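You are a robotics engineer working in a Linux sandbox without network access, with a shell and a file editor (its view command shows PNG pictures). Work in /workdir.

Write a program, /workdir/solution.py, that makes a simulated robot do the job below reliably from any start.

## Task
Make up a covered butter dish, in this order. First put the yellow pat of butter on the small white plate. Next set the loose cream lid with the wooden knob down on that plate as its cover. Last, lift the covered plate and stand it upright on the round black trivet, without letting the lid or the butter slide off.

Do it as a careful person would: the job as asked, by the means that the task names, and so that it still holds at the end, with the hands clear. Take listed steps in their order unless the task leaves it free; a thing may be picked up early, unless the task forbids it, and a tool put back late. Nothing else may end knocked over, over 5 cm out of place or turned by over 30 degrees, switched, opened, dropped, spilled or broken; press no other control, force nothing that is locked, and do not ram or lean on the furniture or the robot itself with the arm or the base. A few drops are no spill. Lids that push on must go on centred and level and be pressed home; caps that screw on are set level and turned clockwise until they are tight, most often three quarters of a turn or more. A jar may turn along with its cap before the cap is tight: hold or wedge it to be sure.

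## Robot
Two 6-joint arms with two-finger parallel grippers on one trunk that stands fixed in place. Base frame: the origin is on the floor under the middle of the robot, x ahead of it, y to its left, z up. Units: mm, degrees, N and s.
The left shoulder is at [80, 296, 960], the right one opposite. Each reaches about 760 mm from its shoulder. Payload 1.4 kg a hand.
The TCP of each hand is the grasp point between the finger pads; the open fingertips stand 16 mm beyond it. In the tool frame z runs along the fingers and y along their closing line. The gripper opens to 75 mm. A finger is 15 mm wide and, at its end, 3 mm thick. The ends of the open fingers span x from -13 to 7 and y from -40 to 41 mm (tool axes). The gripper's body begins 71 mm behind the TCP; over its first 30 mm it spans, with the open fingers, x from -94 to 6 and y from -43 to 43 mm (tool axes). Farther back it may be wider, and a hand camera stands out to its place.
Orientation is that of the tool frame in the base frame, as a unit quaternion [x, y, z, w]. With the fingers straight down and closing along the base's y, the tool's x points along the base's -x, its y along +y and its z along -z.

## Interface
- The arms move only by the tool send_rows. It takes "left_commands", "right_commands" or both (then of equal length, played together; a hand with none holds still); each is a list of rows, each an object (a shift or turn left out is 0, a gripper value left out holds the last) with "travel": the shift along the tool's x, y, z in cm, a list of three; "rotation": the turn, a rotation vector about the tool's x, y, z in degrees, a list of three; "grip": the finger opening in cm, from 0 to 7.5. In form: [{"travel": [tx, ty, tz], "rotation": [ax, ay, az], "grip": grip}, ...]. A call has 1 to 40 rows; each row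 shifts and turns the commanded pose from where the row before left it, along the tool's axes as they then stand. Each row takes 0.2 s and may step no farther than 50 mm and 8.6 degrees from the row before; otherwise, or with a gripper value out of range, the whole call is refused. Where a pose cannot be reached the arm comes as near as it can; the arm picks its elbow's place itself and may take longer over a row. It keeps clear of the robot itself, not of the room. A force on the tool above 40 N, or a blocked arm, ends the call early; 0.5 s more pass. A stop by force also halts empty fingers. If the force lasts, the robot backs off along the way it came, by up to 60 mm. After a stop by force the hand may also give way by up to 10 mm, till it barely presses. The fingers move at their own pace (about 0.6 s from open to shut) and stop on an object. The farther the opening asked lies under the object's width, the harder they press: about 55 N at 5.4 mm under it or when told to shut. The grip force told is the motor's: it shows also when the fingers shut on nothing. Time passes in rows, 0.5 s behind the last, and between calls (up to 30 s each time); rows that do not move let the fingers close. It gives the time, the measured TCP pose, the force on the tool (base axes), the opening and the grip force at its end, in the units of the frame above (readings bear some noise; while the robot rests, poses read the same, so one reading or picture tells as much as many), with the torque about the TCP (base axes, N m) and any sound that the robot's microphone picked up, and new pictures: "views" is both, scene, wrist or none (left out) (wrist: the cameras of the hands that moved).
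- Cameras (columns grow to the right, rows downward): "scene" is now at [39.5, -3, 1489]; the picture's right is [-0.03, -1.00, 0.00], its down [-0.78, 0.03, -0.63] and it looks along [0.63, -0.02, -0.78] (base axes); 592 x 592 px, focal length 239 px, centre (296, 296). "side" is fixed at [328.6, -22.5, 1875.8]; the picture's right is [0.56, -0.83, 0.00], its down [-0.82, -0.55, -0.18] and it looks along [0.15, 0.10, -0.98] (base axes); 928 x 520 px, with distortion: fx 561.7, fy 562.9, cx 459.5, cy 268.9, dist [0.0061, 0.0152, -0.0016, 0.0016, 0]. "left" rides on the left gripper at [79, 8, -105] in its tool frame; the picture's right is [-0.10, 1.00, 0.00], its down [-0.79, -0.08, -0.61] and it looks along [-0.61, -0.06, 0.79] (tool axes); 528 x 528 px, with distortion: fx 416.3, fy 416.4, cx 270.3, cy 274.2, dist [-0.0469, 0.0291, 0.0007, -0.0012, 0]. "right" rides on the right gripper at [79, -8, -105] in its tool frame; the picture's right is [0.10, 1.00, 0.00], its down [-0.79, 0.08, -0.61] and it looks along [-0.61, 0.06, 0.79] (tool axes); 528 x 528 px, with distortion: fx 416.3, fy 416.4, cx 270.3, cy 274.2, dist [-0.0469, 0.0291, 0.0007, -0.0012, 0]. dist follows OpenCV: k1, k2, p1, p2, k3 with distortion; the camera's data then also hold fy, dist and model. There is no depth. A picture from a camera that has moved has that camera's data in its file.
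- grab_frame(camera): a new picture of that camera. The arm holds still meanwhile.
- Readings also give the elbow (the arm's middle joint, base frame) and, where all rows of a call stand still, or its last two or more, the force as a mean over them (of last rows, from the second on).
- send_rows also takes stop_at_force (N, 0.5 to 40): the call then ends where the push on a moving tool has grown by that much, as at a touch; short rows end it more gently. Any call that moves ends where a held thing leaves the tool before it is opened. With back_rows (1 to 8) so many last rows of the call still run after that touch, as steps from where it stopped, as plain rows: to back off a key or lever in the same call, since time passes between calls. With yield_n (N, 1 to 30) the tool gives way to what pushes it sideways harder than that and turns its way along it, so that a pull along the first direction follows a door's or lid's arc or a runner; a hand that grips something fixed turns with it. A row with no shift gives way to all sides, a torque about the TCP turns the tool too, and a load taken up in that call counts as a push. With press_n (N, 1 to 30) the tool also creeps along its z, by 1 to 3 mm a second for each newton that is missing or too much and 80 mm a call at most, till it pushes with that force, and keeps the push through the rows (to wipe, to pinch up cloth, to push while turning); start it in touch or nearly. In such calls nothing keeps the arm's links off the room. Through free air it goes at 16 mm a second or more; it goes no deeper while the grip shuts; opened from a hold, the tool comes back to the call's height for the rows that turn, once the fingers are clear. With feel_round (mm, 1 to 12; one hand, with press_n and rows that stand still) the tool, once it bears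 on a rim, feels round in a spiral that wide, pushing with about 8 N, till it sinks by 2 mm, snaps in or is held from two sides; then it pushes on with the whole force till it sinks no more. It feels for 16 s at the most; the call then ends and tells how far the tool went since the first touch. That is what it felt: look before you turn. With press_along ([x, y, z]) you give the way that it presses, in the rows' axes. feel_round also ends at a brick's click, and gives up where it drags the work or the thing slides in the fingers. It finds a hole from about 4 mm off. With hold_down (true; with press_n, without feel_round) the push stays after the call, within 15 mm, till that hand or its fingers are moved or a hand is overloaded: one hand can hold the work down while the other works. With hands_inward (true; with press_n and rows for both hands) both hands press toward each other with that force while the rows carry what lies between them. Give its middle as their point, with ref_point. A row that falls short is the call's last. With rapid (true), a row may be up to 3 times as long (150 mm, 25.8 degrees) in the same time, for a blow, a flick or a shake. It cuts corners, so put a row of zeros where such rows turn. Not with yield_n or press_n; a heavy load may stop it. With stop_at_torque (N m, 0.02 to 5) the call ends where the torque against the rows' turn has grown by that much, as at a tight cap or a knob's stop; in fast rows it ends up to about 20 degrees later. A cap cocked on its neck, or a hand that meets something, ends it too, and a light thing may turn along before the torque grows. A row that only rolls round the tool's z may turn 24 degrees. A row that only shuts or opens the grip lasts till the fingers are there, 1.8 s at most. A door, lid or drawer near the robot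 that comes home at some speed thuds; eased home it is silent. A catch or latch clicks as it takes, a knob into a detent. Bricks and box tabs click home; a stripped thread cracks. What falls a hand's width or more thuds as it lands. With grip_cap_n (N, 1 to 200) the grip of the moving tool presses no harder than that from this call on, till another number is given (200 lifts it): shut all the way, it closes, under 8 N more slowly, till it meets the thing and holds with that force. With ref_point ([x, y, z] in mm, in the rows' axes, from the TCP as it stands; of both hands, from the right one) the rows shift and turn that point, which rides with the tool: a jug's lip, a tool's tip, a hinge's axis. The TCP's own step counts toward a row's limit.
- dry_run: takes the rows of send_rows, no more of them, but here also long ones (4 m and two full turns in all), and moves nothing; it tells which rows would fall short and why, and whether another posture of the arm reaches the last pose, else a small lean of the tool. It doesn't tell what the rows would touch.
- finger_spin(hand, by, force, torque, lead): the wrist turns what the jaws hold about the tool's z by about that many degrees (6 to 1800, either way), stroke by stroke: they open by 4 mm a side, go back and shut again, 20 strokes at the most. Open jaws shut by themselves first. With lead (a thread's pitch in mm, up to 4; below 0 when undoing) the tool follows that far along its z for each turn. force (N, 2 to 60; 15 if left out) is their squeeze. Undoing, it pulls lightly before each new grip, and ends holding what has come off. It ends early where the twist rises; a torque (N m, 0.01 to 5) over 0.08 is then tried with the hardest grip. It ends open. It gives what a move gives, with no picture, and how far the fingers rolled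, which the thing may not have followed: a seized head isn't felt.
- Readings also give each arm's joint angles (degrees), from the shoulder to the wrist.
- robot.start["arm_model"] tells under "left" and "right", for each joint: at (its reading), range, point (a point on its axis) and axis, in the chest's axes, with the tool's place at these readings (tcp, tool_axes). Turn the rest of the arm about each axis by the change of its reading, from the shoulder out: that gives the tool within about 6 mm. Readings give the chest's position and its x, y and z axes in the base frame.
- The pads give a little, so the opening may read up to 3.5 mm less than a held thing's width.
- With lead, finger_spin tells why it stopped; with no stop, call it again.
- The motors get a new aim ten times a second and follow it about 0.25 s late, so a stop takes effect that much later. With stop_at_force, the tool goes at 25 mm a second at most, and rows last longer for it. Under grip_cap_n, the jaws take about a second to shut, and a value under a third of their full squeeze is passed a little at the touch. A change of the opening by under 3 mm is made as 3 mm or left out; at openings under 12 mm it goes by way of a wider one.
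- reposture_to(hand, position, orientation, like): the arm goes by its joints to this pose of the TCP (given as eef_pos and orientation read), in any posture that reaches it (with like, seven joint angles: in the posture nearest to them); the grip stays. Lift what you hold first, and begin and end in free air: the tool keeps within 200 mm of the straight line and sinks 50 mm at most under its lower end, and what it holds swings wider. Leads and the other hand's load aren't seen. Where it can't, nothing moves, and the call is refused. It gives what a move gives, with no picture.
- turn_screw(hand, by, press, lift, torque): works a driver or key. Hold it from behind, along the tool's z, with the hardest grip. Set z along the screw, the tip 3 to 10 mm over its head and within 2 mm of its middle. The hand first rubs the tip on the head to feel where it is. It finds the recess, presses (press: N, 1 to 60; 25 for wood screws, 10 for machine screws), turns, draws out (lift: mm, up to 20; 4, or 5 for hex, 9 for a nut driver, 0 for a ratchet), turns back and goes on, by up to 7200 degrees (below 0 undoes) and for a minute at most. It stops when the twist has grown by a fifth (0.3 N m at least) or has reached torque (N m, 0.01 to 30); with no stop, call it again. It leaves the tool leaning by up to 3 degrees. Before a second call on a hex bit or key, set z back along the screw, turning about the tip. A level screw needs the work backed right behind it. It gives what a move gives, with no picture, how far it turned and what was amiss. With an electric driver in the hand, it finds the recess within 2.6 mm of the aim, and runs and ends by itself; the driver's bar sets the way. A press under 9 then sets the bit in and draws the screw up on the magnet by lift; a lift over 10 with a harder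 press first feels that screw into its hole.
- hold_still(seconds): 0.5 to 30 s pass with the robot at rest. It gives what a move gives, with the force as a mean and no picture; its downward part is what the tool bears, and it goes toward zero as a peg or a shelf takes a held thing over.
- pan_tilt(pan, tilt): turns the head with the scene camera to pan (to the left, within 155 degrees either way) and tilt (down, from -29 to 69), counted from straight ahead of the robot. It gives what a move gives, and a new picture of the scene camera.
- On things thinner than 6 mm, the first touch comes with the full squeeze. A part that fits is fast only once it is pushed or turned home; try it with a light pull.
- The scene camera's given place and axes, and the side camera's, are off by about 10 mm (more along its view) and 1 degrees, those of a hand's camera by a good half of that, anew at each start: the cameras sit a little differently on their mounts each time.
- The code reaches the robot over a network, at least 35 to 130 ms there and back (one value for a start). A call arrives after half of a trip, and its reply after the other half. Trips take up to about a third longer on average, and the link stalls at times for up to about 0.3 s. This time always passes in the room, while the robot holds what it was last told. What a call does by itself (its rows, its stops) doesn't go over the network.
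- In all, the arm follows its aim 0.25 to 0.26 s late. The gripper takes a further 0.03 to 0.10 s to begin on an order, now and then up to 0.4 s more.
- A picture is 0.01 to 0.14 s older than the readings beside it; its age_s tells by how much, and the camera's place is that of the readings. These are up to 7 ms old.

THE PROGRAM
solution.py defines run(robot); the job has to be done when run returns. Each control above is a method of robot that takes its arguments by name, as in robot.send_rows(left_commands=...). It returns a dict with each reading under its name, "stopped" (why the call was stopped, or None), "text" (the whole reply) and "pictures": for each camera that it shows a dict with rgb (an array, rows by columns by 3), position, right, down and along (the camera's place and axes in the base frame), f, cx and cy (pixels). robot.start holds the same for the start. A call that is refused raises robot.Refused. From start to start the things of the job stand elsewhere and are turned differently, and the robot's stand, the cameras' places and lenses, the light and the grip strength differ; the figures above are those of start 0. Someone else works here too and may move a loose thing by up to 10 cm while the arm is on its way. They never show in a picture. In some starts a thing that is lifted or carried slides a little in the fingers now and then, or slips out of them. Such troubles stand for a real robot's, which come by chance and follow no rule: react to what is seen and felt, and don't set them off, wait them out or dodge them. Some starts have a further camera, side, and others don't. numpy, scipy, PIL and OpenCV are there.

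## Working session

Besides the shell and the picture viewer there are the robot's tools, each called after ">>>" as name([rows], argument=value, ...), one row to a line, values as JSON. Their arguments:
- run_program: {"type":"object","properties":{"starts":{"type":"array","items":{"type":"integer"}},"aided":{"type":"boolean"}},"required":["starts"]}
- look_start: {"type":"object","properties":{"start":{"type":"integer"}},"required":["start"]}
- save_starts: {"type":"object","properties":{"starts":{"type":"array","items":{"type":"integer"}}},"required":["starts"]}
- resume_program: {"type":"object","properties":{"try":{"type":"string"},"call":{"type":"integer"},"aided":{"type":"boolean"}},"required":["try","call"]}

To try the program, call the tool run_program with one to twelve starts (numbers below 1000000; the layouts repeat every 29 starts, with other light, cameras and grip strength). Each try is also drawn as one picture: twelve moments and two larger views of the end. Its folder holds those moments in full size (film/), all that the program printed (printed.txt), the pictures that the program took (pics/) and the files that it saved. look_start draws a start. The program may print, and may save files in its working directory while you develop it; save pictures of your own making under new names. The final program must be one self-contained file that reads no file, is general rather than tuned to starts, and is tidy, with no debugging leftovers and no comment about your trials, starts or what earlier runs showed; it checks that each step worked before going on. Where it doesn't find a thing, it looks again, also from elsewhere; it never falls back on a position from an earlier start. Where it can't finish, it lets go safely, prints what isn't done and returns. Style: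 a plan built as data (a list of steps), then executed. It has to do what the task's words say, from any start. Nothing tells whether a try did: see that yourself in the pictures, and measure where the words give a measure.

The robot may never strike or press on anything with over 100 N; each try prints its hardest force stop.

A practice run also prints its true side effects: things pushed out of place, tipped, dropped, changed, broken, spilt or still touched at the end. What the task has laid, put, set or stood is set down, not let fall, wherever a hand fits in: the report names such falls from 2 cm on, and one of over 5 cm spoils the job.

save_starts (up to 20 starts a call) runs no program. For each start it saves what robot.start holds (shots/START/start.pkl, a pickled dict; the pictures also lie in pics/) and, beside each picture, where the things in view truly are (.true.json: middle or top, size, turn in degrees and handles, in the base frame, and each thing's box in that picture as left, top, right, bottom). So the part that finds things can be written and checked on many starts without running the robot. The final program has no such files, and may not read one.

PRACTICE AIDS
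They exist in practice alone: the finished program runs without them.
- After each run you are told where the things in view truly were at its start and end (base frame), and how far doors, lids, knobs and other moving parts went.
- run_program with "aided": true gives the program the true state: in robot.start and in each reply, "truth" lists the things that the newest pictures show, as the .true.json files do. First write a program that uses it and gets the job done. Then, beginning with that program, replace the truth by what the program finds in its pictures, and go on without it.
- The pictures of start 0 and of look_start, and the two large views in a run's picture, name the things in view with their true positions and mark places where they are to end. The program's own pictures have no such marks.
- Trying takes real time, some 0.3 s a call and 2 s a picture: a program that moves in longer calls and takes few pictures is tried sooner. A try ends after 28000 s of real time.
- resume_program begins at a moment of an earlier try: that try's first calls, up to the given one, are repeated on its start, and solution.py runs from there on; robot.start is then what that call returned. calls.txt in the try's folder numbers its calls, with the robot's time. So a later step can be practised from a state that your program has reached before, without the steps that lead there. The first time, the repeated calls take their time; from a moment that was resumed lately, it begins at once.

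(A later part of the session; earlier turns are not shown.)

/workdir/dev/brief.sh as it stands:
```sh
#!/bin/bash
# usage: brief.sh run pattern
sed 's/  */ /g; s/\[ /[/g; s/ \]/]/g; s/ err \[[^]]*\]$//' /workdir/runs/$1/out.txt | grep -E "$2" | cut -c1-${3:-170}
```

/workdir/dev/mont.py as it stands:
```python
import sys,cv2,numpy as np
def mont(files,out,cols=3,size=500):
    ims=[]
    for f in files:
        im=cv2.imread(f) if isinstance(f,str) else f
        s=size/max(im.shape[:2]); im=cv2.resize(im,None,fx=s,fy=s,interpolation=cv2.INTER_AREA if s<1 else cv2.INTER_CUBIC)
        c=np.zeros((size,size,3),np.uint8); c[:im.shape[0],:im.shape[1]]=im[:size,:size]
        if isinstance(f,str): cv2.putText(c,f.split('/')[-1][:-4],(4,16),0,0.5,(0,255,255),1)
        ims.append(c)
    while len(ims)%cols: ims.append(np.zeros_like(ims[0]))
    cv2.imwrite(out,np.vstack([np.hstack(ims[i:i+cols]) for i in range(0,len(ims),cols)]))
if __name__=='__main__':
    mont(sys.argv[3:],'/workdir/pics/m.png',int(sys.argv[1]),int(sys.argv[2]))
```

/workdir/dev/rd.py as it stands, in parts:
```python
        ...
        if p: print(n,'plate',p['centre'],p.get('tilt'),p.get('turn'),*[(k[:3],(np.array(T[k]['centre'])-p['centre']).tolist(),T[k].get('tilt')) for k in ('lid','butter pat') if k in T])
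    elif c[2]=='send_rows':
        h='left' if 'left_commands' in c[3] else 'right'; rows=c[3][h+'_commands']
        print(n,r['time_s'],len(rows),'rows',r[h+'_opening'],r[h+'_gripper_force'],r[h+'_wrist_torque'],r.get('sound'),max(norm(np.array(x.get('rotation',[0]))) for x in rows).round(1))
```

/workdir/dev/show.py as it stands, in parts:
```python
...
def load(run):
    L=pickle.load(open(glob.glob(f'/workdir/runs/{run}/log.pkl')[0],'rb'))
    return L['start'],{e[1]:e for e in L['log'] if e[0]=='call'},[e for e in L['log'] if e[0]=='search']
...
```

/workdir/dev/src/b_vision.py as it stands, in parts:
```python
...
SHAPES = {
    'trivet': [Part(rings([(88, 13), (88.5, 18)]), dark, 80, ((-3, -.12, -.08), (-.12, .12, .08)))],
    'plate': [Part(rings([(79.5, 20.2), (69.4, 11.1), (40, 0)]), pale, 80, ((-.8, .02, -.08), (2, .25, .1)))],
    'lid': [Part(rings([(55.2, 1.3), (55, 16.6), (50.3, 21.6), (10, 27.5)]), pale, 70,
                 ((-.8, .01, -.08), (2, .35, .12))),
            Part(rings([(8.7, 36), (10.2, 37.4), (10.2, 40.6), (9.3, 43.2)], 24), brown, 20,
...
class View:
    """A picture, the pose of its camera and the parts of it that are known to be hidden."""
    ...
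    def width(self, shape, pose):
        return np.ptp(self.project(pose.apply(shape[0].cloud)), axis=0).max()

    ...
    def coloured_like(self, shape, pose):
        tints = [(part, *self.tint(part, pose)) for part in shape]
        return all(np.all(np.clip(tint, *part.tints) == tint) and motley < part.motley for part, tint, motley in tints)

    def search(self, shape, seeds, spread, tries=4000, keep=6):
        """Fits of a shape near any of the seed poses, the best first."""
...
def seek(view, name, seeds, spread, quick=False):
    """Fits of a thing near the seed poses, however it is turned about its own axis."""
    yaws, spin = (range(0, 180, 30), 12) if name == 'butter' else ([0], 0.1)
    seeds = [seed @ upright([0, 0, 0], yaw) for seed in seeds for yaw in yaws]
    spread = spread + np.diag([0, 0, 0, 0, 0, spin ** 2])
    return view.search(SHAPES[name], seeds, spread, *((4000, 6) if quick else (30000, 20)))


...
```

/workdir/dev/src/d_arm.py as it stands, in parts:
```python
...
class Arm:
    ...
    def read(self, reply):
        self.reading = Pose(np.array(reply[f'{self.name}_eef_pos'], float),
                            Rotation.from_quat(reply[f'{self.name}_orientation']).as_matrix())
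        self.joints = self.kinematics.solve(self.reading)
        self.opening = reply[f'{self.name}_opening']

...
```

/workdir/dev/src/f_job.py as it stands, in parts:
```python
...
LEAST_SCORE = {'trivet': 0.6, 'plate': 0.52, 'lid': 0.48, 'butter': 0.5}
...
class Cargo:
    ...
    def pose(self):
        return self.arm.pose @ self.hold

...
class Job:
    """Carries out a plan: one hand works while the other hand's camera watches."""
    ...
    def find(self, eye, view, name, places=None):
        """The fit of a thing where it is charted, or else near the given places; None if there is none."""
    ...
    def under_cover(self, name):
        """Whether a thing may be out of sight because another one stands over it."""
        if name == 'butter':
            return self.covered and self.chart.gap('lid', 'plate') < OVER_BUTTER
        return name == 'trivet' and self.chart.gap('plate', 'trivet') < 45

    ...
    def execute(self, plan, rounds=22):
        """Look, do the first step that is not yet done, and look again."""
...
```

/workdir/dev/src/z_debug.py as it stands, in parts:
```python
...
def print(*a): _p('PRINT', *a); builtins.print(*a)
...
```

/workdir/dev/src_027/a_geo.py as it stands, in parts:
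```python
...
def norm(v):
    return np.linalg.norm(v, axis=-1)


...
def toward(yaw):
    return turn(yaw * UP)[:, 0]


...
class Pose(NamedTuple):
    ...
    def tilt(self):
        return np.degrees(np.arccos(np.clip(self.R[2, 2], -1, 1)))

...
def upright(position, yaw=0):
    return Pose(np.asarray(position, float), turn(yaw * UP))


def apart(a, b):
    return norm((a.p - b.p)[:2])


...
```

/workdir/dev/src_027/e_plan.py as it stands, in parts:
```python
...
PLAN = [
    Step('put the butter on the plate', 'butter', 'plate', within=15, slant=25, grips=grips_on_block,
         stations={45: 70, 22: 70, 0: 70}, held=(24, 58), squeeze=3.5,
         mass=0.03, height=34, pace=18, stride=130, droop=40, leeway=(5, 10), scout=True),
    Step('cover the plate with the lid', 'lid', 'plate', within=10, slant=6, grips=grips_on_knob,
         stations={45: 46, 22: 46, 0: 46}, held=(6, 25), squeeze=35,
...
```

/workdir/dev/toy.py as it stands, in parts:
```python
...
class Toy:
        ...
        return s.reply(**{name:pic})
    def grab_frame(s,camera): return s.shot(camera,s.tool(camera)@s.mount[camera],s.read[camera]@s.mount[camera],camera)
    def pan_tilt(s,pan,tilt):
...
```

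View /workdir/pics/m.png

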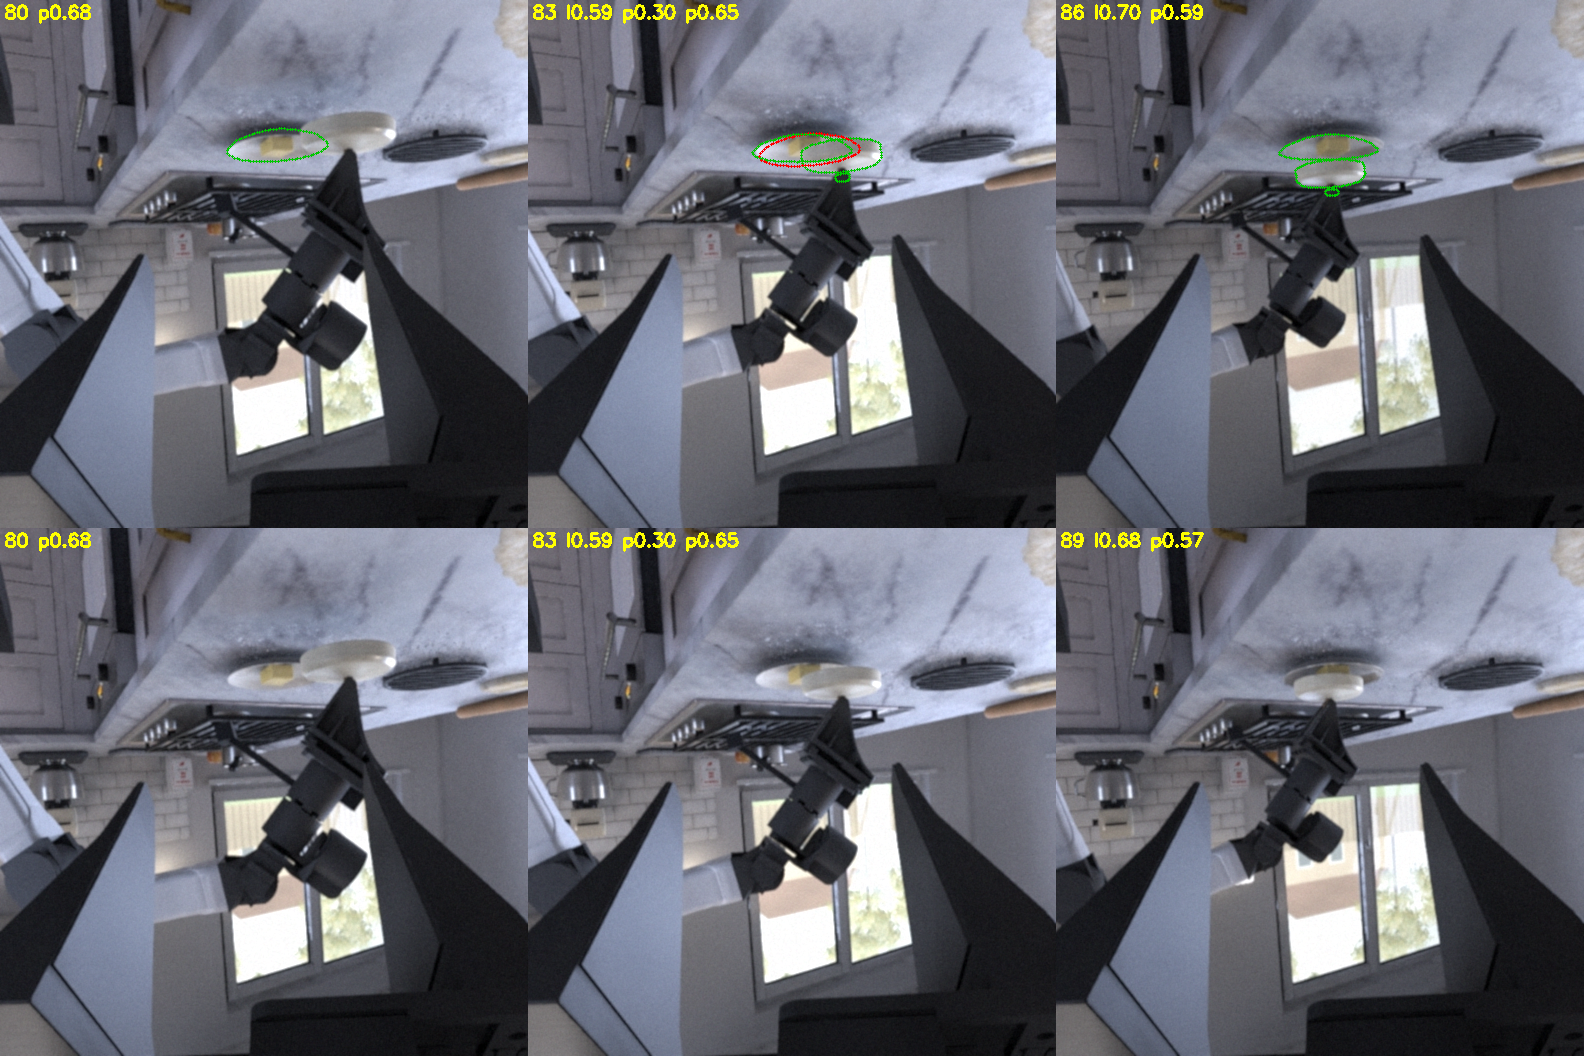

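```bash
cd /workdir/dev; cat show.py | head -30; cat > mv.py <<'EOF'
import sys, pickle, glob, numpy as np
src=''.join(open(f).read() for f in sorted(glob.glob('src/[a-y]_*.py'))); exec(src)
rng=np.random.default_rng(int(sys.argv[2]))
for d in sorted(glob.glob(f'/workdir/runs/{sys.argv[1]}_*')):
    L=pickle.load(open(d+'/log.pkl','rb'))['log']
    pics={e[1]:e[4]['pictures'] for e in L if e[0]=='call' and e[4].get('pictures')}
    es=[e for e in L if e[0]=='search' and len(e[6]) in (1,6) and e[4][0][1]>0.5 and 'scene' not in pics[e[1]] and len(e[8])==len(SHAPES[e[2]]) and abs(e[6][0][1][2,2]-1)<1e-9 and np.trace(e[7][:3,:3])<15**2]
    for i in rng.permutation(len(es))[:14]:
        _,n,name,vp,fits,hid,seeds,spread,_=es[i]
        pic=list(pics[n].values())[0]; v=View(pic,Pose(*vp)); v.hidden=np.unpackbits(hid)[:v.hidden.size].reshape(v.hidden.shape)
        true=Pose(*fits[0][0]); a=rng.uniform(0,360); old=seeds[0][0]+rng.uniform(30,100)*toward(a)
        S=[upright(old+[x,y,0]) for x,y in product((-80,0,80),repeat=2)]
        sp=spread-np.diag([9,9,9,1,1,144 if name=='butter' else .01])+np.diag([35.,35,6,2,2,0])**2
        f=next((f for f in seek(v,name,S,sp) if f.score>LEAST_SCORE[name] and v.coloured_like(SHAPES[name],f.pose)),None)
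        print(d[-3:],n,name,f'w{v.width(SHAPES[name],true):.0f}', 'none' if f is None else f'score {f.score:.2f} tilt {f.pose.tilt():.1f} off {apart(f.pose,true):.1f} dz {f.pose.p[2]-seeds[0][0][2]:.1f}',flush=True)
EOF
(python mv.py 029 1 > mv1.txt & python mv.py 030 2 > mv2.txt; wait); cat mv1.txt mv2.txt | wc -l; cat mv1.txt mv2.txt | awk '$5=="none" || $8>2.2 || $10>8'
```

```text
from lib import *
from mont import mont
def load(run):
    L=pickle.load(open(glob.glob(f'/workdir/runs/{run}/log.pkl')[0],'rb'))
    return L['start'],{e[1]:e for e in L['log'] if e[0]=='call'},[e for e in L['log'] if e[0]=='search']
def frame(calls,searches,n,overlay=True,s=1):
    pic=list(calls[n][4]['pictures'].values())[0]; im=pic['rgb']
    for e in searches:
        if e[1] in (n,n+1) and pic_of(calls,e)[0]==n and overlay:
            v=View(pic,Pose(*e[3])); pose,sc=e[4][0]
            im=draw(v,im,[(shape_of(e),Pose(*pose),(0,200,0) if sc>0.38 else (0,0,255))])[...,::-1]
    im=im[...,::-1].copy()
    if calls[n][2]=='pan_tilt': im=cv2.resize(im[150:400,170:420],(528,528),interpolation=cv2.INTER_CUBIC)
    cv2.putText(im,str(n)+' '+' '.join(f'{e[2][0]}{e[4][0][1]:.2f}' for e in searches if e[1] in (n,n+1) and pic_of(calls,e)[0]==n),(4,18),0,.6,(0,255,255),2)
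    return im
if __name__=='__main__':
    ims=[]
    for a in sys.argv[3:]:
        if '_' in a: st,calls,searches=load(a); continue
        if not calls[int(a.rstrip('r'))][4]['pictures']: print('no picture at',a); continue
        ims.append(frame(calls,searches,int(a.rstrip('r')),not a.endswith('r')))
    mont(ims,'/workdir/pics/m.png',int(sys.argv[1]),int(sys.argv[2]))
336
112 91 lid w103 score 0.55 tilt 1.2 off 23.5 dz 1.5
112 79 plate w106 score 0.54 tilt 0.2 off 86.0 dz -7.0
112 112 trivet w113 score 0.84 tilt 0.4 off 9.5 dz 2.2
112 24 butter w159 score 0.59 tilt 3.2 off 40.9 dz -19.6
112 67 plate w106 score 0.66 tilt 4.6 off 19.9 dz 2.0
113 126 trivet w114 score 0.84 tilt 0.5 off 14.0 dz -3.9
113 147 trivet w265 none
114 143 trivet w106 score 0.83 tilt 0.4 off 23.4 dz -5.9
115 139 trivet w104 score 0.68 tilt 0.4 off 9.1 dz -2.0
116 133 trivet w113 none
116 8 trivet w149 score 0.81 tilt 0.2 off 8.3 dz -1.7
116 127 trivet w113 score 0.65 tilt 0.6 off 11.6 dz -3.0
117 131 trivet w115 score 0.69 tilt 0.8 off 13.3 dz 4.9
118 25 butter w159 score 0.68 tilt 1.8 off 10.7 dz -3.5
119 115 trivet w102 score 0.82 tilt 0.9 off 9.0 dz -1.6
119 99 lid w251 score 0.64 tilt 2.0 off 30.8 dz 1.8
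119 118 trivet w102 score 0.65 tilt 4.6 off 19.2 dz 6.0
119 19 butter w133 score 0.59 tilt 1.2 off 13.3 dz -8.3
120 5 plate w124 score 0.55 tilt 2.6 off 47.3 dz -6.2
120 28 plate w124 score 0.53 tilt 2.3 off 34.4 dz -3.3
121 89 plate w152 score 0.74 tilt 1.6 off 11.3 dz -1.6
123 128 trivet w107 score 0.77 tilt 1.1 off 27.6 dz 6.6
124 126 trivet w107 score 0.70 tilt 0.9 off 17.0 dz -5.6
124 110 trivet w107 score 0.82 tilt 0.6 off 11.6 dz 3.5
124 128 trivet w107 score 0.71 tilt 0.8 off 21.1 dz -6.5
125 117 trivet w108 score 0.90 tilt 0.6 off 9.0 dz 1.8
125 89 plate w142 score 0.71 tilt 2.3 off 6.4 dz 3.3
128 132 trivet w106 score 0.71 tilt 0.9 off 8.4 dz 1.1
130 132 trivet w101 score 0.65 tilt 2.8 off 26.9 dz 0.9
130 8 plate w100 score 0.60 tilt 1.1 off 34.0 dz -4.8
131 23 butter w127 score 0.64 tilt 2.3 off 14.7 dz -4.9
131 130 trivet w106 score 0.66 tilt 2.7 off 14.8 dz -7.6
132 90 trivet w113 score 0.82 tilt 0.3 off 8.9 dz 1.5
133 84 plate w330 none
134 25 plate w105 score 0.61 tilt 1.4 off 18.1 dz -3.2
134 31 plate w105 score 0.66 tilt 2.2 off 22.9 dz -3.2
134 28 plate w105 score 0.63 tilt 1.5 off 28.3 dz -4.7
135 151 plate w113 score 0.65 tilt 1.4 off 16.4 dz -2.3
135 133 plate w113 score 0.66 tilt 1.6 off 17.0 dz -0.1
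```

```bash
cd /workdir/dev; python - <<'EOF'
s=open('mv.py').read()
s=s.replace("""        print(d[-3:]""","""        if f is not None: f=next((g for g in seek(v,name,[upright([*f.pose.p[:2],old[2]])],sp) if g.score>LEAST_SCORE[name] and v.coloured_like(SHAPES[name],g.pose)),None)
        print(d[-3:]""").replace("dz {f.pose.p[2]-seeds[0][0][2]:.1f}'","dz {f.pose.p[2]-seeds[0][0][2]:.1f} near {fits[0][1]:.2f} sd {np.sqrt(np.trace(f.covariance[:2,:2])):.1f}'")
open('mvb.py','w').write(s)
EOF
(python mvb.py 029 1 > mv3.txt & python mvb.py 030 2 > mv4.txt; wait); cat mv3.txt mv4.txt | wc -l; cat mv3.txt mv4.txt | awk '$5=="none" || $8>2.2 || $10>8'
```

```text
336
112 91 lid w103 score 0.55 tilt 1.1 off 26.1 dz 2.2 near 0.50 sd 9.1
112 79 plate w106 none
112 67 plate w106 score 0.66 tilt 4.6 off 36.5 dz -2.1 near 0.66 sd 17.7
113 147 trivet w265 none
114 143 trivet w106 score 0.82 tilt 0.2 off 14.9 dz -3.7 near 0.81 sd 13.7
116 133 trivet w113 none
118 25 butter w159 score 0.68 tilt 1.8 off 10.7 dz -3.5 near 0.67 sd 0.7
119 118 trivet w102 score 0.65 tilt 4.6 off 18.7 dz 5.1 near 0.83 sd 20.3
120 5 plate w124 none
120 28 plate w124 score 0.53 tilt 2.2 off 35.4 dz -3.6 near 0.69 sd 17.6
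121 89 plate w152 score 0.74 tilt 1.6 off 11.2 dz -1.6 near 0.80 sd 8.3
121 5 plate w128 score 0.67 tilt 1.0 off 9.3 dz -2.6 near 0.82 sd 4.3
123 128 trivet w107 none
124 110 trivet w107 score 0.82 tilt 0.6 off 9.4 dz 2.9 near 0.81 sd 7.2
130 132 trivet w101 score 0.63 tilt 2.5 off 31.5 dz 1.9 near 0.76 sd 9.2
130 57 plate w111 score 0.68 tilt 1.6 off 8.1 dz 1.9 near 0.82 sd 12.0
130 8 plate w100 score 0.61 tilt 2.2 off 29.4 dz -2.3 near 0.78 sd 17.2
131 23 butter w127 score 0.72 tilt 3.6 off 15.2 dz -6.3 near 0.73 sd 1.0
132 90 trivet w113 score 0.83 tilt 0.3 off 8.2 dz 1.3 near 0.83 sd 5.1
133 84 plate w330 none
134 25 plate w105 score 0.61 tilt 1.3 off 18.4 dz -3.3 near 0.71 sd 7.2
134 31 plate w105 score 0.65 tilt 2.0 off 20.0 dz -2.6 near 0.77 sd 14.2
134 28 plate w105 score 0.62 tilt 1.6 off 21.3 dz -2.9 near 0.77 sd 15.7
135 151 plate w113 score 0.66 tilt 1.4 off 18.1 dz -2.7 near 0.72 sd 7.7
135 133 plate w113 score 0.66 tilt 1.4 off 24.0 dz -2.2 near 0.73 sd 8.4
```

```bash
cd /workdir/dev; python - <<'EOF'
import glob,re,numpy as np
for d in sorted(glob.glob('/workdir/runs/029_*')+glob.glob('/workdir/runs/030_*')):
    for l in open(d+'/out.txt'):
        m=re.search(r'note (\w+).*inn \[([^\]]*)\]',l)
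        if m and np.linalg.norm(np.array(m[2].split(),float)[:2])>28: print(d[-3:],re.sub(r' +',' ',l)[:110].rstrip())
        if re.search(r'fit (butter 54|\w+ 9) ',l): print('   WIDE',d[-3:],re.sub(r' +',' ',l)[:110].rstrip())
EOF
```

```text
126 8 note lid 0.71 [543.2 15. 906.9] inn [-20.2 23.4 -33.3] 4.2 err [-0. -1.4 -0.3 -2.2 -1. -0.7]
126 147 note lid 0.49 [ 828.1 -233.1 937.9] inn [ 41.6 -17.2 -31.6] 1.3 err [ -3. -9.7 -10.4 -0.4 0.3 -0.2]
127 8 note lid 0.82 [460.8 174.2 911.7] inn [ -0.1 -28.5 8.9] 2.3 err [-0.6 0.6 0. 1. 2. -0.1]
128 8 note lid 0.86 [528.1 224.2 912. ] inn [ 19.6 -22.8 8.2] 1.2 err [-1. -0.5 0.5 0.4 0.8 0.9]
129 76 note lid 0.85 [485.9 336.9 907.5] inn [-0.1 36.8 -0.6] 0.6 err [ 7.1 -0. -11.5 -0.7 -0.8 -1.7]
   WIDE 135 83 fit plate 9 0.65 [ 529.8 -231.9 906.2] tilt 4.7
```

```bash
cd /workdir/dev; ./brief.sh 030_start126 '^(13[3-9]|14[0-9]) ' 170 | tail -42; echo; ./brief.sh 030_start129 '^(6[6-9]|7[0-6]) ' 170 | tail -32; python show.py 3 528 030_start126 144 144r 147 030_start129 73 73r 76
```

```text
133 fit plate 1 0.57 [788.1 -210.7 935.2] tilt 0.9 
133 held 0.57 inn [0.2 0.7 -0.6] shift [-0.1 0.3 -0.4]
133 fit trivet 1 0.80 [837.4 -231.1 905.8] tilt 0.5 
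133 note trivet 0.80 [837.5 -231. 906.1] inn [-0.1 -0.2 -0.2] 0.5
133 hold [-2. 22.6 83.] up [-2.2 48.5 -30.4] at [787.9 -211. 935.5] tilt 2.0 (None) True
134 move r [755 -237 962] by [48 -22 4] err [-0.2 -1.9 -3.1] 0.1 F [-13.2 0.4 -4.8] w 2.0 m21
135 fit plate 1 0.42 [838.8 -233. 933.6] tilt 0.3 
136 fit plate 1 0.62 [839. -233.7 933.6] tilt 0.9 
136 held 0.62 inn [0.7 -0.7 -0.2] shift [0. -0.1 -0.]
136 fit trivet 1 0.75 [838. -231.1 905.4] tilt 0.3 
136 note trivet 0.75 [837.7 -231. 906.1] inn [0.4 -0.1 -0.6] 0.3
136 hold [-2. 23.2 83.6] up [-2.1 48.4 -30.5] at [838.4 -233. 934.1] tilt 0.2 (None) True
137 fit plate 1 0.41 [839.1 -233.1 934.] tilt 0.4 
138 fit plate 1 0.67 [839.4 -235.8 932.8] tilt 1.7 
138 held 0.67 inn [0.8 -2.9 -1.3] shift [0. -0.4 -0.3]
138 fit trivet 1 0.76 [838.4 -230.8 906.1] tilt 0.3 
138 note trivet 0.76 [838. -230.8 906.1] inn [0.6 0. -0.1] 0.3
138 hold [-1.9 23.3 83.7] up [-2.1 48.4 -30.6] at [838.5 -233.4 933.8] tilt 0.2 (None) True
139 move r [755 -237 955] by [0 3 -3] err [0.1 -1.3 1.3] 0.1 F [-4.7 -0.3 -2.4] w 2.0 m22
140 move r [755 -237 948] by [-2 1 -12] err [1.3 -0.8 -1.] 0.8 F [-6.7 0.1 0.9] w 1.7 m23
140 == release []
141 grip (16,) 15.7 0.2 t 212.4
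142 move r [727 -241 966] by [-29 -1 19] err [-0.7 0.8 0.2] 0.4 F [8.3 -0.8 0.1] w 15.7 m38
143 move r [663 -246 1020] by [-63 -1 54] err [-0.2 -2.4 -0.2] 0.8 F [5.2 0.3 -0.1] w 15.7 m56
144 fit lid 1 0.65 [831.1 -233.9 941.9] tilt 1.3 
144 note lid 0.65 [828.6 -233.9 937.9] inn [-0.9 -0.7 4.2] 1.3
144 fit plate 1 0.77 [836.5 -234.2 922.7] tilt 0.3 
144 note plate 0.77 [836.5 -233.2 924.3] inn [-3. -2.4 -1.6] 0.3
144 fit trivet 1 0.66 [839.4 -233.5 908.3] tilt 0.3 
144 note trivet 0.66 [840.4 -233. 906.3] inn [1.8 -3.2 2.] 0.3
144 == survey []
145 move l [238 461 1030] by [135 239 -84] err [-0.9 -1.8 -1.8] 0.6 F [-5. 0. -5.4] w 75.1 m27
146 move r [238 -460 1030] by [-172 -442 12] err [1.2 -2.1 2.7] 0.5 F [2.9 1.4 2.4] w 15.7 m43
147 fit lid 25 0.54 COLOUR [2 3 -1 7] [-6 0 1 2] [904.5 -256.8 902.4] tilt 1.0 
147 fit lid 1 0.56 [865.6 -247.8 902.8] tilt 27.5 
147 fit plate 25 0.86 [838.7 -231. 922.] tilt 1.5 
147 fit butter 150 0.46 COLOUR [2 8 1 7] [1068.2 -142.7 910.5] tilt 0.1 
147 fit butter 6 0.00 [836.8 -230.8 930.3] tilt 0.0 
147 fit trivet 25 0.87 [836.2 -229.8 908.6] tilt 0.7 
147 note trivet 0.87 [840.3 -232.2 906.3] inn [-4.2 3.2 2.3] 0.7
147 note plate 0.86 [835.4 -231.2 924.3] inn [3. -0.3 -2.2] 1.5
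147 note lid 0.49 [828.1 -233.1 937.9] inn [41.6 -17.2 -31.6] 1.3

66 fit lid 1 0.72 [481. 362.4 948.1] tilt 1.1 
67 fit plate 1 0.83 [441.5 103. 907.9] tilt 0.4 
67 note plate 0.83 [441.5 102.8 907.6] inn [0.2 0.5 0.1] 0.4
67 hold [12.6 -0.7 44.2] up [-19.1 0.9 -54.] at [481. 362.5 948.] tilt 1.0 (None) True
68 !! [('stopped', 'stopped in row 7 (left hand): the held thing left the tool; the commanded pose is now the measured one')]
68 move l [483 275 995] by [11 -87 1] err [-0.7 25.1 -0.7] 3.5 F [0.5 0. 0.4] w 0.0 m43
69 == release []
70 grip (16.0,) 15.9 0.1 t 108.0
71 move l [472 300 1027] by [-12 0 33] err [-0.4 -0.3 -2.1] 0.2 F [0.1 0.3 -2.7] w 15.9 m37
72 move l [468 300 1056] by [-3 0 31] err [0.4 -0.4 1.1] 0.4 F [-7.4 0.9 -6.] w 15.9 m24
73 fit lid 1 0.16 COLOUR [-6 9 2 1] [2 2 1 9] [485.5 296. 907.8] tilt 0.2 
73 fit plate 1 0.08 [438.9 101.8 907.1] tilt 0.1 
73 == survey []
74 move l [238 461 1030] by [-64 274 -27] err [-0.4 0. 1.5] 0.5 F [4.1 -0.5 3.3] w 15.9 m43
75 move r [238 -461 1030] by [184 -252 -78] err [0.4 0.7 0.4] 0.5 F [-2.1 0.7 -3.2] w 74.8 m40
76 fit lid 25 0.85 [486.3 337. 907.] tilt 0.6 
76 fit plate 25 0.90 [441.1 102.4 907.8] tilt 0.8 
76 fit butter 150 0.75 [442.3 104. 912.4] tilt 0.2 
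76 fit trivet 25 0.92 [691.9 166.3 909.] tilt 0.7 
76 note trivet 0.92 [693.3 166.7 907.5] inn [-1.7 -0.6 1.4] 0.7
76 note plate 0.90 [441.3 102.5 907.5] inn [-0.5 -0.5 0.4] 0.8
76 note lid 0.85 [485.9 336.9 907.5] inn [-0.1 36.8 -0.6] 0.6
76 note butter 0.75 [441.7 103.9 913.5] inn [0.2 0.4 -0.9] 0.3
76 grasp left [482.7 336.5 953.7] lean 20 skew 0 m53 clear 107 graze 0 cpu 0.0
76 == take ['cover the plate with the lid']
76 grasp left [482.7 336.5 953.7] lean 20 skew 0 m53 clear 107 graze 0 cpu 0.0
```

View /workdir/pics/m.png

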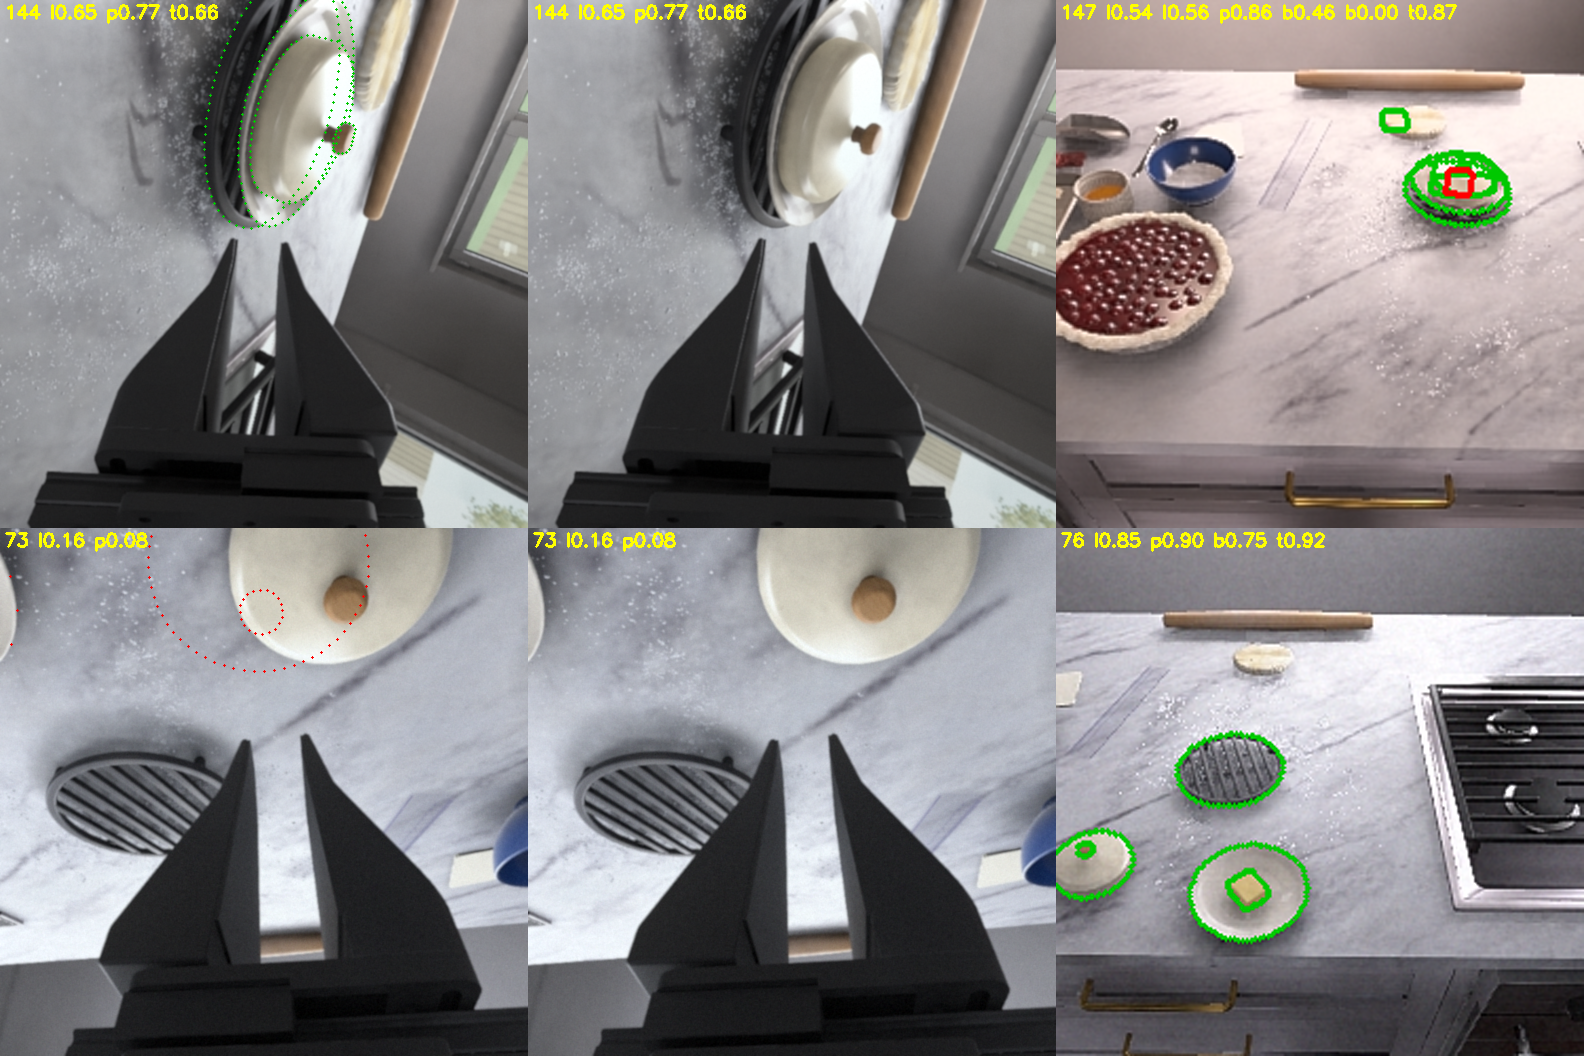

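```bash
cd /workdir/dev; ls *.py | tr '\n' ' '; echo; cat lib.py | head -30; ls replay* 2>/dev/null; for d in ../runs/027_* ../runs/029_* ../runs/030_*; do n=$(grep ' note ' $d/out.txt | tail -1 | cut -d' ' -f1); echo "${d: -3} $(grep -E "^$n +(fit lid|note lid)" $d/out.txt | sed 's/  */ /g; s/ err.*//' | cut -d' ' -f2- | cut -c1-70 | tr '\n' '|')"; done
```

```text
absc.py base.py bg.py bot.py by.py by2.py cg.py cg2.py cg3.py cg4.py creep.py ds.py e1.py e2.py e3.py e4.py ed.py fb.py fi.py final_018.py fr.py hs.py jumps.py k1.py k2.py k3.py k4.py kin.py la.py lag.py lib.py lo.py lv.py mont.py mv.py mvb.py off.py p1.py p10.py p11.py p12.py p13.py p14.py p2.py p3.py p4.py p5.py p6.py p7.py p8.py p9.py r1.py r2.py r3.py rd.py sd.py setdrops.py setresume.py show.py sl.py t1.py t2.py t3.py t4.py t5.py toy.py u1.py u2.py u3.py u4.py u5.py v1.py vis0.py vis1.py w1.py w2.py w3.py w4.py w5.py w6.py x1.py x10.py x2.py x3.py x4.py x5.py x6.py x7.py x8.py x9.py z1.py 
import glob,pickle,time,json,os,sys
SRC=''.join(open(f).read() for f in sorted(glob.glob('/workdir/dev/src/[a-y]_*.py')))
exec(SRC)
np.set_printoptions(precision=2,suppress=True,linewidth=170)
def readpose(r,h): return Pose(np.array(r[h+'_eef_pos'],float),Rotation.from_quat(r[h+'_orientation']).as_matrix())
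def true_pose(T,name):
    try:
        if name=='butter':
            b=T['butter pat']; k=np.array(b['corners']); e=[k[1]-k[0]+k[2]-k[3],k[2]-k[1]+k[3]-k[0]]
            return upright(np.array(b['centre'])-[0,0,11],heading(max(e,key=lambda x:norm(x[:2]))))
        if name=='trivet':
            t=T['trivet']; return upright(np.array(t['top'])-[0,0,18] if 'top' in t else np.array(t['centre'])-[0,0,9])
        t=T['side plate' if name=='plate' else name]
        return upright(np.array(t['centre'])-[0,0,10 if name=='plate' else 22])
    except KeyError: return None
def shape_of(e):
    parts=SHAPES[e[2]]+SHAPES['lid']
    return [p._replace(cloud=c) for p,c in zip(parts,e[8])] if len(e)>8 else SHAPES[e[2]]
def draw(v,rgb,items,s=1):
    im=cv2.resize(rgb[...,::-1].copy(),None,fx=s,fy=s,interpolation=cv2.INTER_CUBIC)
    for name,pose,col in items:
        for part,pts,_ in v.outlines(name,pose):
            for p in v.project(pose.apply(pts)):
                if np.abs(p).max()<3000: cv2.circle(im,tuple(((p+.5)*s-.5).round().astype(int)),1,col,-1)
    return im
def shots():
    for d in sorted(glob.glob('/workdir/shots/*'),key=lambda d:int(d.split('/')[-1])):
        st=pickle.load(open(d+'/start.pkl','rb')); T={}
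        for f in glob.glob(d+'/pics/*.true.json'):
            j=json.load(open(f)); j=j if isinstance(j,list) else [v for v in j.values() if isinstance(v,list)][0]
100 fit lid 25 0.81 [684.7 167. 941.7] tilt 0.2 |note lid 0.81 [685.1 168.1 942.4] inn [-0.8 -0.1 0.1] 0.2|
101 fit lid 25 0.69 [780.5 170.1 934. ] tilt 0.8 |note lid 0.69 [778.9 171.7 935.5] inn [ 3.6 -0.5 -0.6] 0.9|
102 fit lid 25 0.79 [791.3 -82.4 934.2] tilt 0.5 |note lid 0.79 [787.9 -83.5 937.3] inn [ 4.4 0.4 -2.2] 0.6|
103 fit lid 25 0.68 [764. 18.1 941.2] tilt 0.8 |note lid 0.68 [764.2 19.1 941. ] inn [-0.5 -1.7 0.1] 0.8|
104 fit lid 25 0.75 [ 862.2 -172.7 909.5] tilt 0.5 |note lid 0.75 [ 818.2 -164.3 942.1] inn [ 43. -10.6 -32.3] 0.5|
105 fit lid 25 0.77 [814.9 115.8 938.5] tilt 1.6 |note lid 0.77 [815.8 117.9 937. ] inn [ 1.9 -0.6 2. ] 1.7|
106 fit lid 25 0.80 [ 824.8 -154. 936.1] tilt 0.4 |note lid 0.80 [ 822.3 -155.3 937.5] inn [ 3.6 0.1 -1.4] 0.4|
107 fit lid 25 0.80 [798.1 -55.5 933.5] tilt 0.1 |note lid 0.80 [796.9 -56.2 936.1] inn [ 1.4 0.5 -1.4] 0.1|
108 fit lid 25 0.82 [778.7 34. 937.4] tilt 0.6 |note lid 0.82 [778.1 34.1 939.1] inn [ 1.2 -0.3 -0.8] 0.5|
109 fit lid 25 0.82 [ 805.3 -151.5 935.8] tilt 0.3 |note lid 0.82 [ 803.6 -152.7 937.7] inn [ 1.6 0.4 -1.1] 0.3|
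110 fit lid 25 0.87 [540.7 22.5 910.6] tilt 0.8 |note lid 0.87 [538.9 22.3 912.8] inn [ 1.7 0.3 -2.2] 0.8|
111 fit lid 25 0.63 [778.7 -80. 938. ] tilt 0.4 |note lid 0.63 [779.6 -81.9 939.6] inn [-3.7 1.4 -0.7] 0.4|
112 fit lid 25 0.75 [741.5 -58.6 939. ] tilt 0.6 |note lid 0.75 [741.5 -57.8 939.2] inn [-0.2 -0.3 0. ] 0.6|
113 fit lid 25 0.80 [766. 21.4 939.1] tilt 0.5 |note lid 0.80 [763.4 21.6 941.5] inn [ 3.2 -0.3 -2. ] 0.5|
114 fit lid 25 0.75 [779.5 -92.3 938.3] tilt 0.8 |note lid 0.75 [778. -93.1 940.1] inn [ 2.2 0.6 -1.1] 0.7|
115 fit lid 25 0.80 [804. 97. 938.7] tilt 1.4 |note lid 0.80 [802.1 97.2 939.7] inn [ 3.3 0.7 -0.4] 1.4|
116 fit lid 25 0.78 [767.6 23.6 937.2] tilt 0.3 |note lid 0.78 [767.5 25.1 938.1] inn [ 0.1 -1. -0.1] 0.3|
117 fit lid 25 0.75 [748.2 -37.6 940.8] tilt 0.9 |note lid 0.75 [748.4 -38.5 940.7] inn [-0.2 -0.7 0.1] 0.9|
118 fit lid 25 0.78 [790.5 56.8 940.9] tilt 1.1 |note lid 0.78 [790.7 58. 941.6] inn [-0.3 -0.8 -0.5] 1.1|
119 fit lid 25 0.59 [795.2 122.3 941.6] tilt 0.5 |note lid 0.59 [796.7 123.8 940.1] inn [-1.1 -0.4 1.8] 0.6|
120 fit lid 25 0.82 [770.1 104.9 937.1] tilt 0.3 |note lid 0.82 [769.7 106.1 937.6] inn [2.1 0.6 0.4] 0.4|
121 fit lid 25 0.83 [789.4 161.2 939.2] tilt 0.6 |note lid 0.83 [787.4 162.2 939.9] inn [ 3.1 -0.2 -0.8] 0.6|
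122 fit lid 25 0.71 [742. -5. 937.8] tilt 0.1 |note lid 0.71 [740.2 -6.7 938.9] inn [ 2.6 1.4 -0.5] 0.1|
123 fit lid 25 0.68 [790.5 -86.5 940.2] tilt 0.1 |note lid 0.68 [790.8 -88.2 940.6] inn [-1.2 1.4 -0.4] 0.1|
124 fit lid 25 0.77 [ 766.4 -127.2 940.1] tilt 0.7 |note lid 0.77 [ 768.5 -131.1 938.7] inn [-0.5 2.2 1.3] 0.6|
125 fit lid 25 0.76 [ 743.9 -131.8 938.5] tilt 0.9 |note lid 0.76 [ 743.6 -133.6 938.8] inn [ 0. 1. -0.3] 1.0|
126 fit lid 25 0.54 COLOUR [ 2 3 -1 7] [-6 0 1 2] [ 904.5 -256.8 902.4] ti|fit lid 1 0.56 [ 865.6 -247.8 902.8] tilt 27.5 |note lid 0.49 [ 828.1 -233.1 937.9] inn [ 41.6 -17.2 -31.6] 1.3|
127 fit lid 25 0.80 [671.2 -93.8 935.9] tilt 0.2 |note lid 0.80 [668.1 -92.2 939.1] inn [ 4.1 -1.4 -2.7] 0.2|
128 fit lid 25 0.79 [744.6 -72. 937.4] tilt 0.4 |note lid 0.79 [741.5 -73.7 939.1] inn [ 3.7 0.6 -1.7] 0.4|
129 fit lid 25 0.82 [681.9 166.2 941.3] tilt 0.4 |note lid 0.82 [681.9 167.2 941.5] inn [ 0. -0.3 0.1] 0.5|
130 fit lid 25 0.77 [784.6 174.2 936.9] tilt 1.0 |note lid 0.77 [783.9 176.4 937.6] inn [ 1.9 0.3 -0.2] 1.1|
131 fit lid 25 0.69 [785.3 -85. 938. ] tilt 0.3 |note lid 0.69 [784.8 -85.5 938.5] inn [ 1.1 0. -0. ] 0.4|
132 fit lid 25 0.71 [772.8 31.7 939.2] tilt 0.8 |note lid 0.71 [770.5 31. 940.3] inn [ 0.7 -0.4 -2.3] 0.9|
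133 fit lid 25 0.76 [ 823. -164.7 937.2] tilt 0.5 |note lid 0.76 [ 820.2 -165.1 940.2] inn [ 3.1 -0.8 -2. ] 0.4|
134 fit lid 25 0.84 [823.9 120.6 936.5] tilt 0.5 |note lid 0.84 [821.1 121.9 938.1] inn [ 4.7 0.9 -1.3] 0.6|
135 fit lid 25 0.83 [ 827.3 -160.1 936.8] tilt 0.6 |note lid 0.83 [ 822.7 -160.8 939.7] inn [ 6.1 0.1 -2.5] 0.6|
```

```bash
cd /workdir/dev; cat > replay.py <<'EOF'
from lib import *
import lib
class Done(BaseException): pass
class Replay:
    class Refused(Exception): pass
    def __init__(s,d):
        L=pickle.load(open(d+'/log.pkl','rb')); s.start=L['start']; s.calls=[e for e in L['log'] if e[0]=='call']; s.i=0; s.last=None; s.job=None
    def send_rows(s,**kw):
        if s.i>=len(s.calls): raise Done
        e=s.calls[s.i]
        key=lambda k:[(a,'grip' in v[0]) for a,v in k.items() if 'commands' in a]
        j=s.i
        while key(kw)[0][1] and s.calls[j][2]=='send_rows' and key(s.calls[j][3])!=key(kw): j+=1
        e=s.calls[j]
        if e[2]=='send_rows' and key(e[3])==key(kw): s.i=j+1; s.last=e[4]; return e[4]
        return {**s.last,'stopped':None}
    def pic(s,kind,kw):
        while s.i<len(s.calls) and s.calls[s.i][2]=='send_rows': s.last=s.calls[s.i][4]; s.i+=1
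        if s.i>=len(s.calls): raise Done
        e=s.calls[s.i]; s.i+=1
        if e[2]!=kind or e[3]!=kw: print('DESYNC',s.i,kind,kw,e[2],e[3]); raise Done
        for a in s.job.arms: a.read(s.last)
        return e[4]
    def grab_frame(s,**kw): return s.pic('grab_frame',kw)
    def pan_tilt(s,**kw): return s.pic('pan_tilt',kw)
def play(d):
    r=Replay(d); r.job=Job(r); r.name=d[-3:]
    try: r.job.execute(PLAN)
    except Done: print(d[-3:],'ran out at',r.i)
    return r
if __name__=='__main__':
    scan=Job.scan
    def both(self,eye,view,names):
        if self.homes:
            out=[]
            for name in ('lid','plate','butter'):
                if self.under_cover(name): continue
                n=self.find(eye,view,name); w=self.find(eye,view,name,self.chart[name]+list(product(range(-160,161,80),repeat=2)))
                d=apart(n.pose,w.pose) if n and w else -1
                if not(n and w) or d>4 or abs(n.score-w.score)>.04: out.append(f"{name} near {n.score if n else 0:.2f} wide {w.score if w else 0:.2f} d {d:.0f}")
            if out: print(self.robot.name,self.robot.i,' | '.join(out),flush=True)
        return scan(self,eye,view,names)
    Job.scan=both
    for d in sorted(glob.glob(f'/workdir/runs/{sys.argv[1]}')): play(d)
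EOF
(python replay.py '029_*' > rp1.txt 2>&1 & python replay.py '030_*' > rp2.txt 2>&1; wait); cat rp1.txt rp2.txt | grep -v "^The covered" | cut -c1-150;  cat rp1.txt rp2.txt | grep -c "^The covered"
```

```text
112 47 butter near 0.68 wide 0.75 d 6
113 150 plate near 0.77 wide 0.84 d 3
114 51 butter near 0.74 wide 0.78 d 6
Setback: the left arm was stopped: stopped in row 6 (left hand): the held thing left the tool; the commanded pose is now the measured one
114 79 butter near 0.74 wide 0.79 d 6
114 173 plate near 0.76 wide 0.83 d 3
116 148 plate near 0.78 wide 0.84 d 3
117 48 butter near 0.65 wide 0.71 d 6
120 145 plate near 0.82 wide 0.86 d 3
122 50 butter near 0.74 wide 0.78 d 6
123 48 butter near 0.75 wide 0.79 d 6
124 45 butter near 0.71 wide 0.74 d 5
125 45 butter near 0.70 wide 0.75 d 8
126 51 butter near 0.69 wide 0.73 d 6
126 147 lid near 0.57 wide 0.49 d 46
127 46 butter near 0.72 wide 0.78 d 8
128 47 butter near 0.75 wide 0.80 d 5
128 143 plate near 0.76 wide 0.80 d 2
129 45 butter near 0.72 wide 0.76 d 6
Setback: the left arm was stopped: stopped in row 7 (left hand): the held thing left the tool; the commanded pose is now the measured one
129 76 lid near 0.00 wide 0.85 d -1
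133 87 lid near 0.79 wide 0.84 d 12
135 99 plate near 0.79 wide 0.83 d 1
24
```

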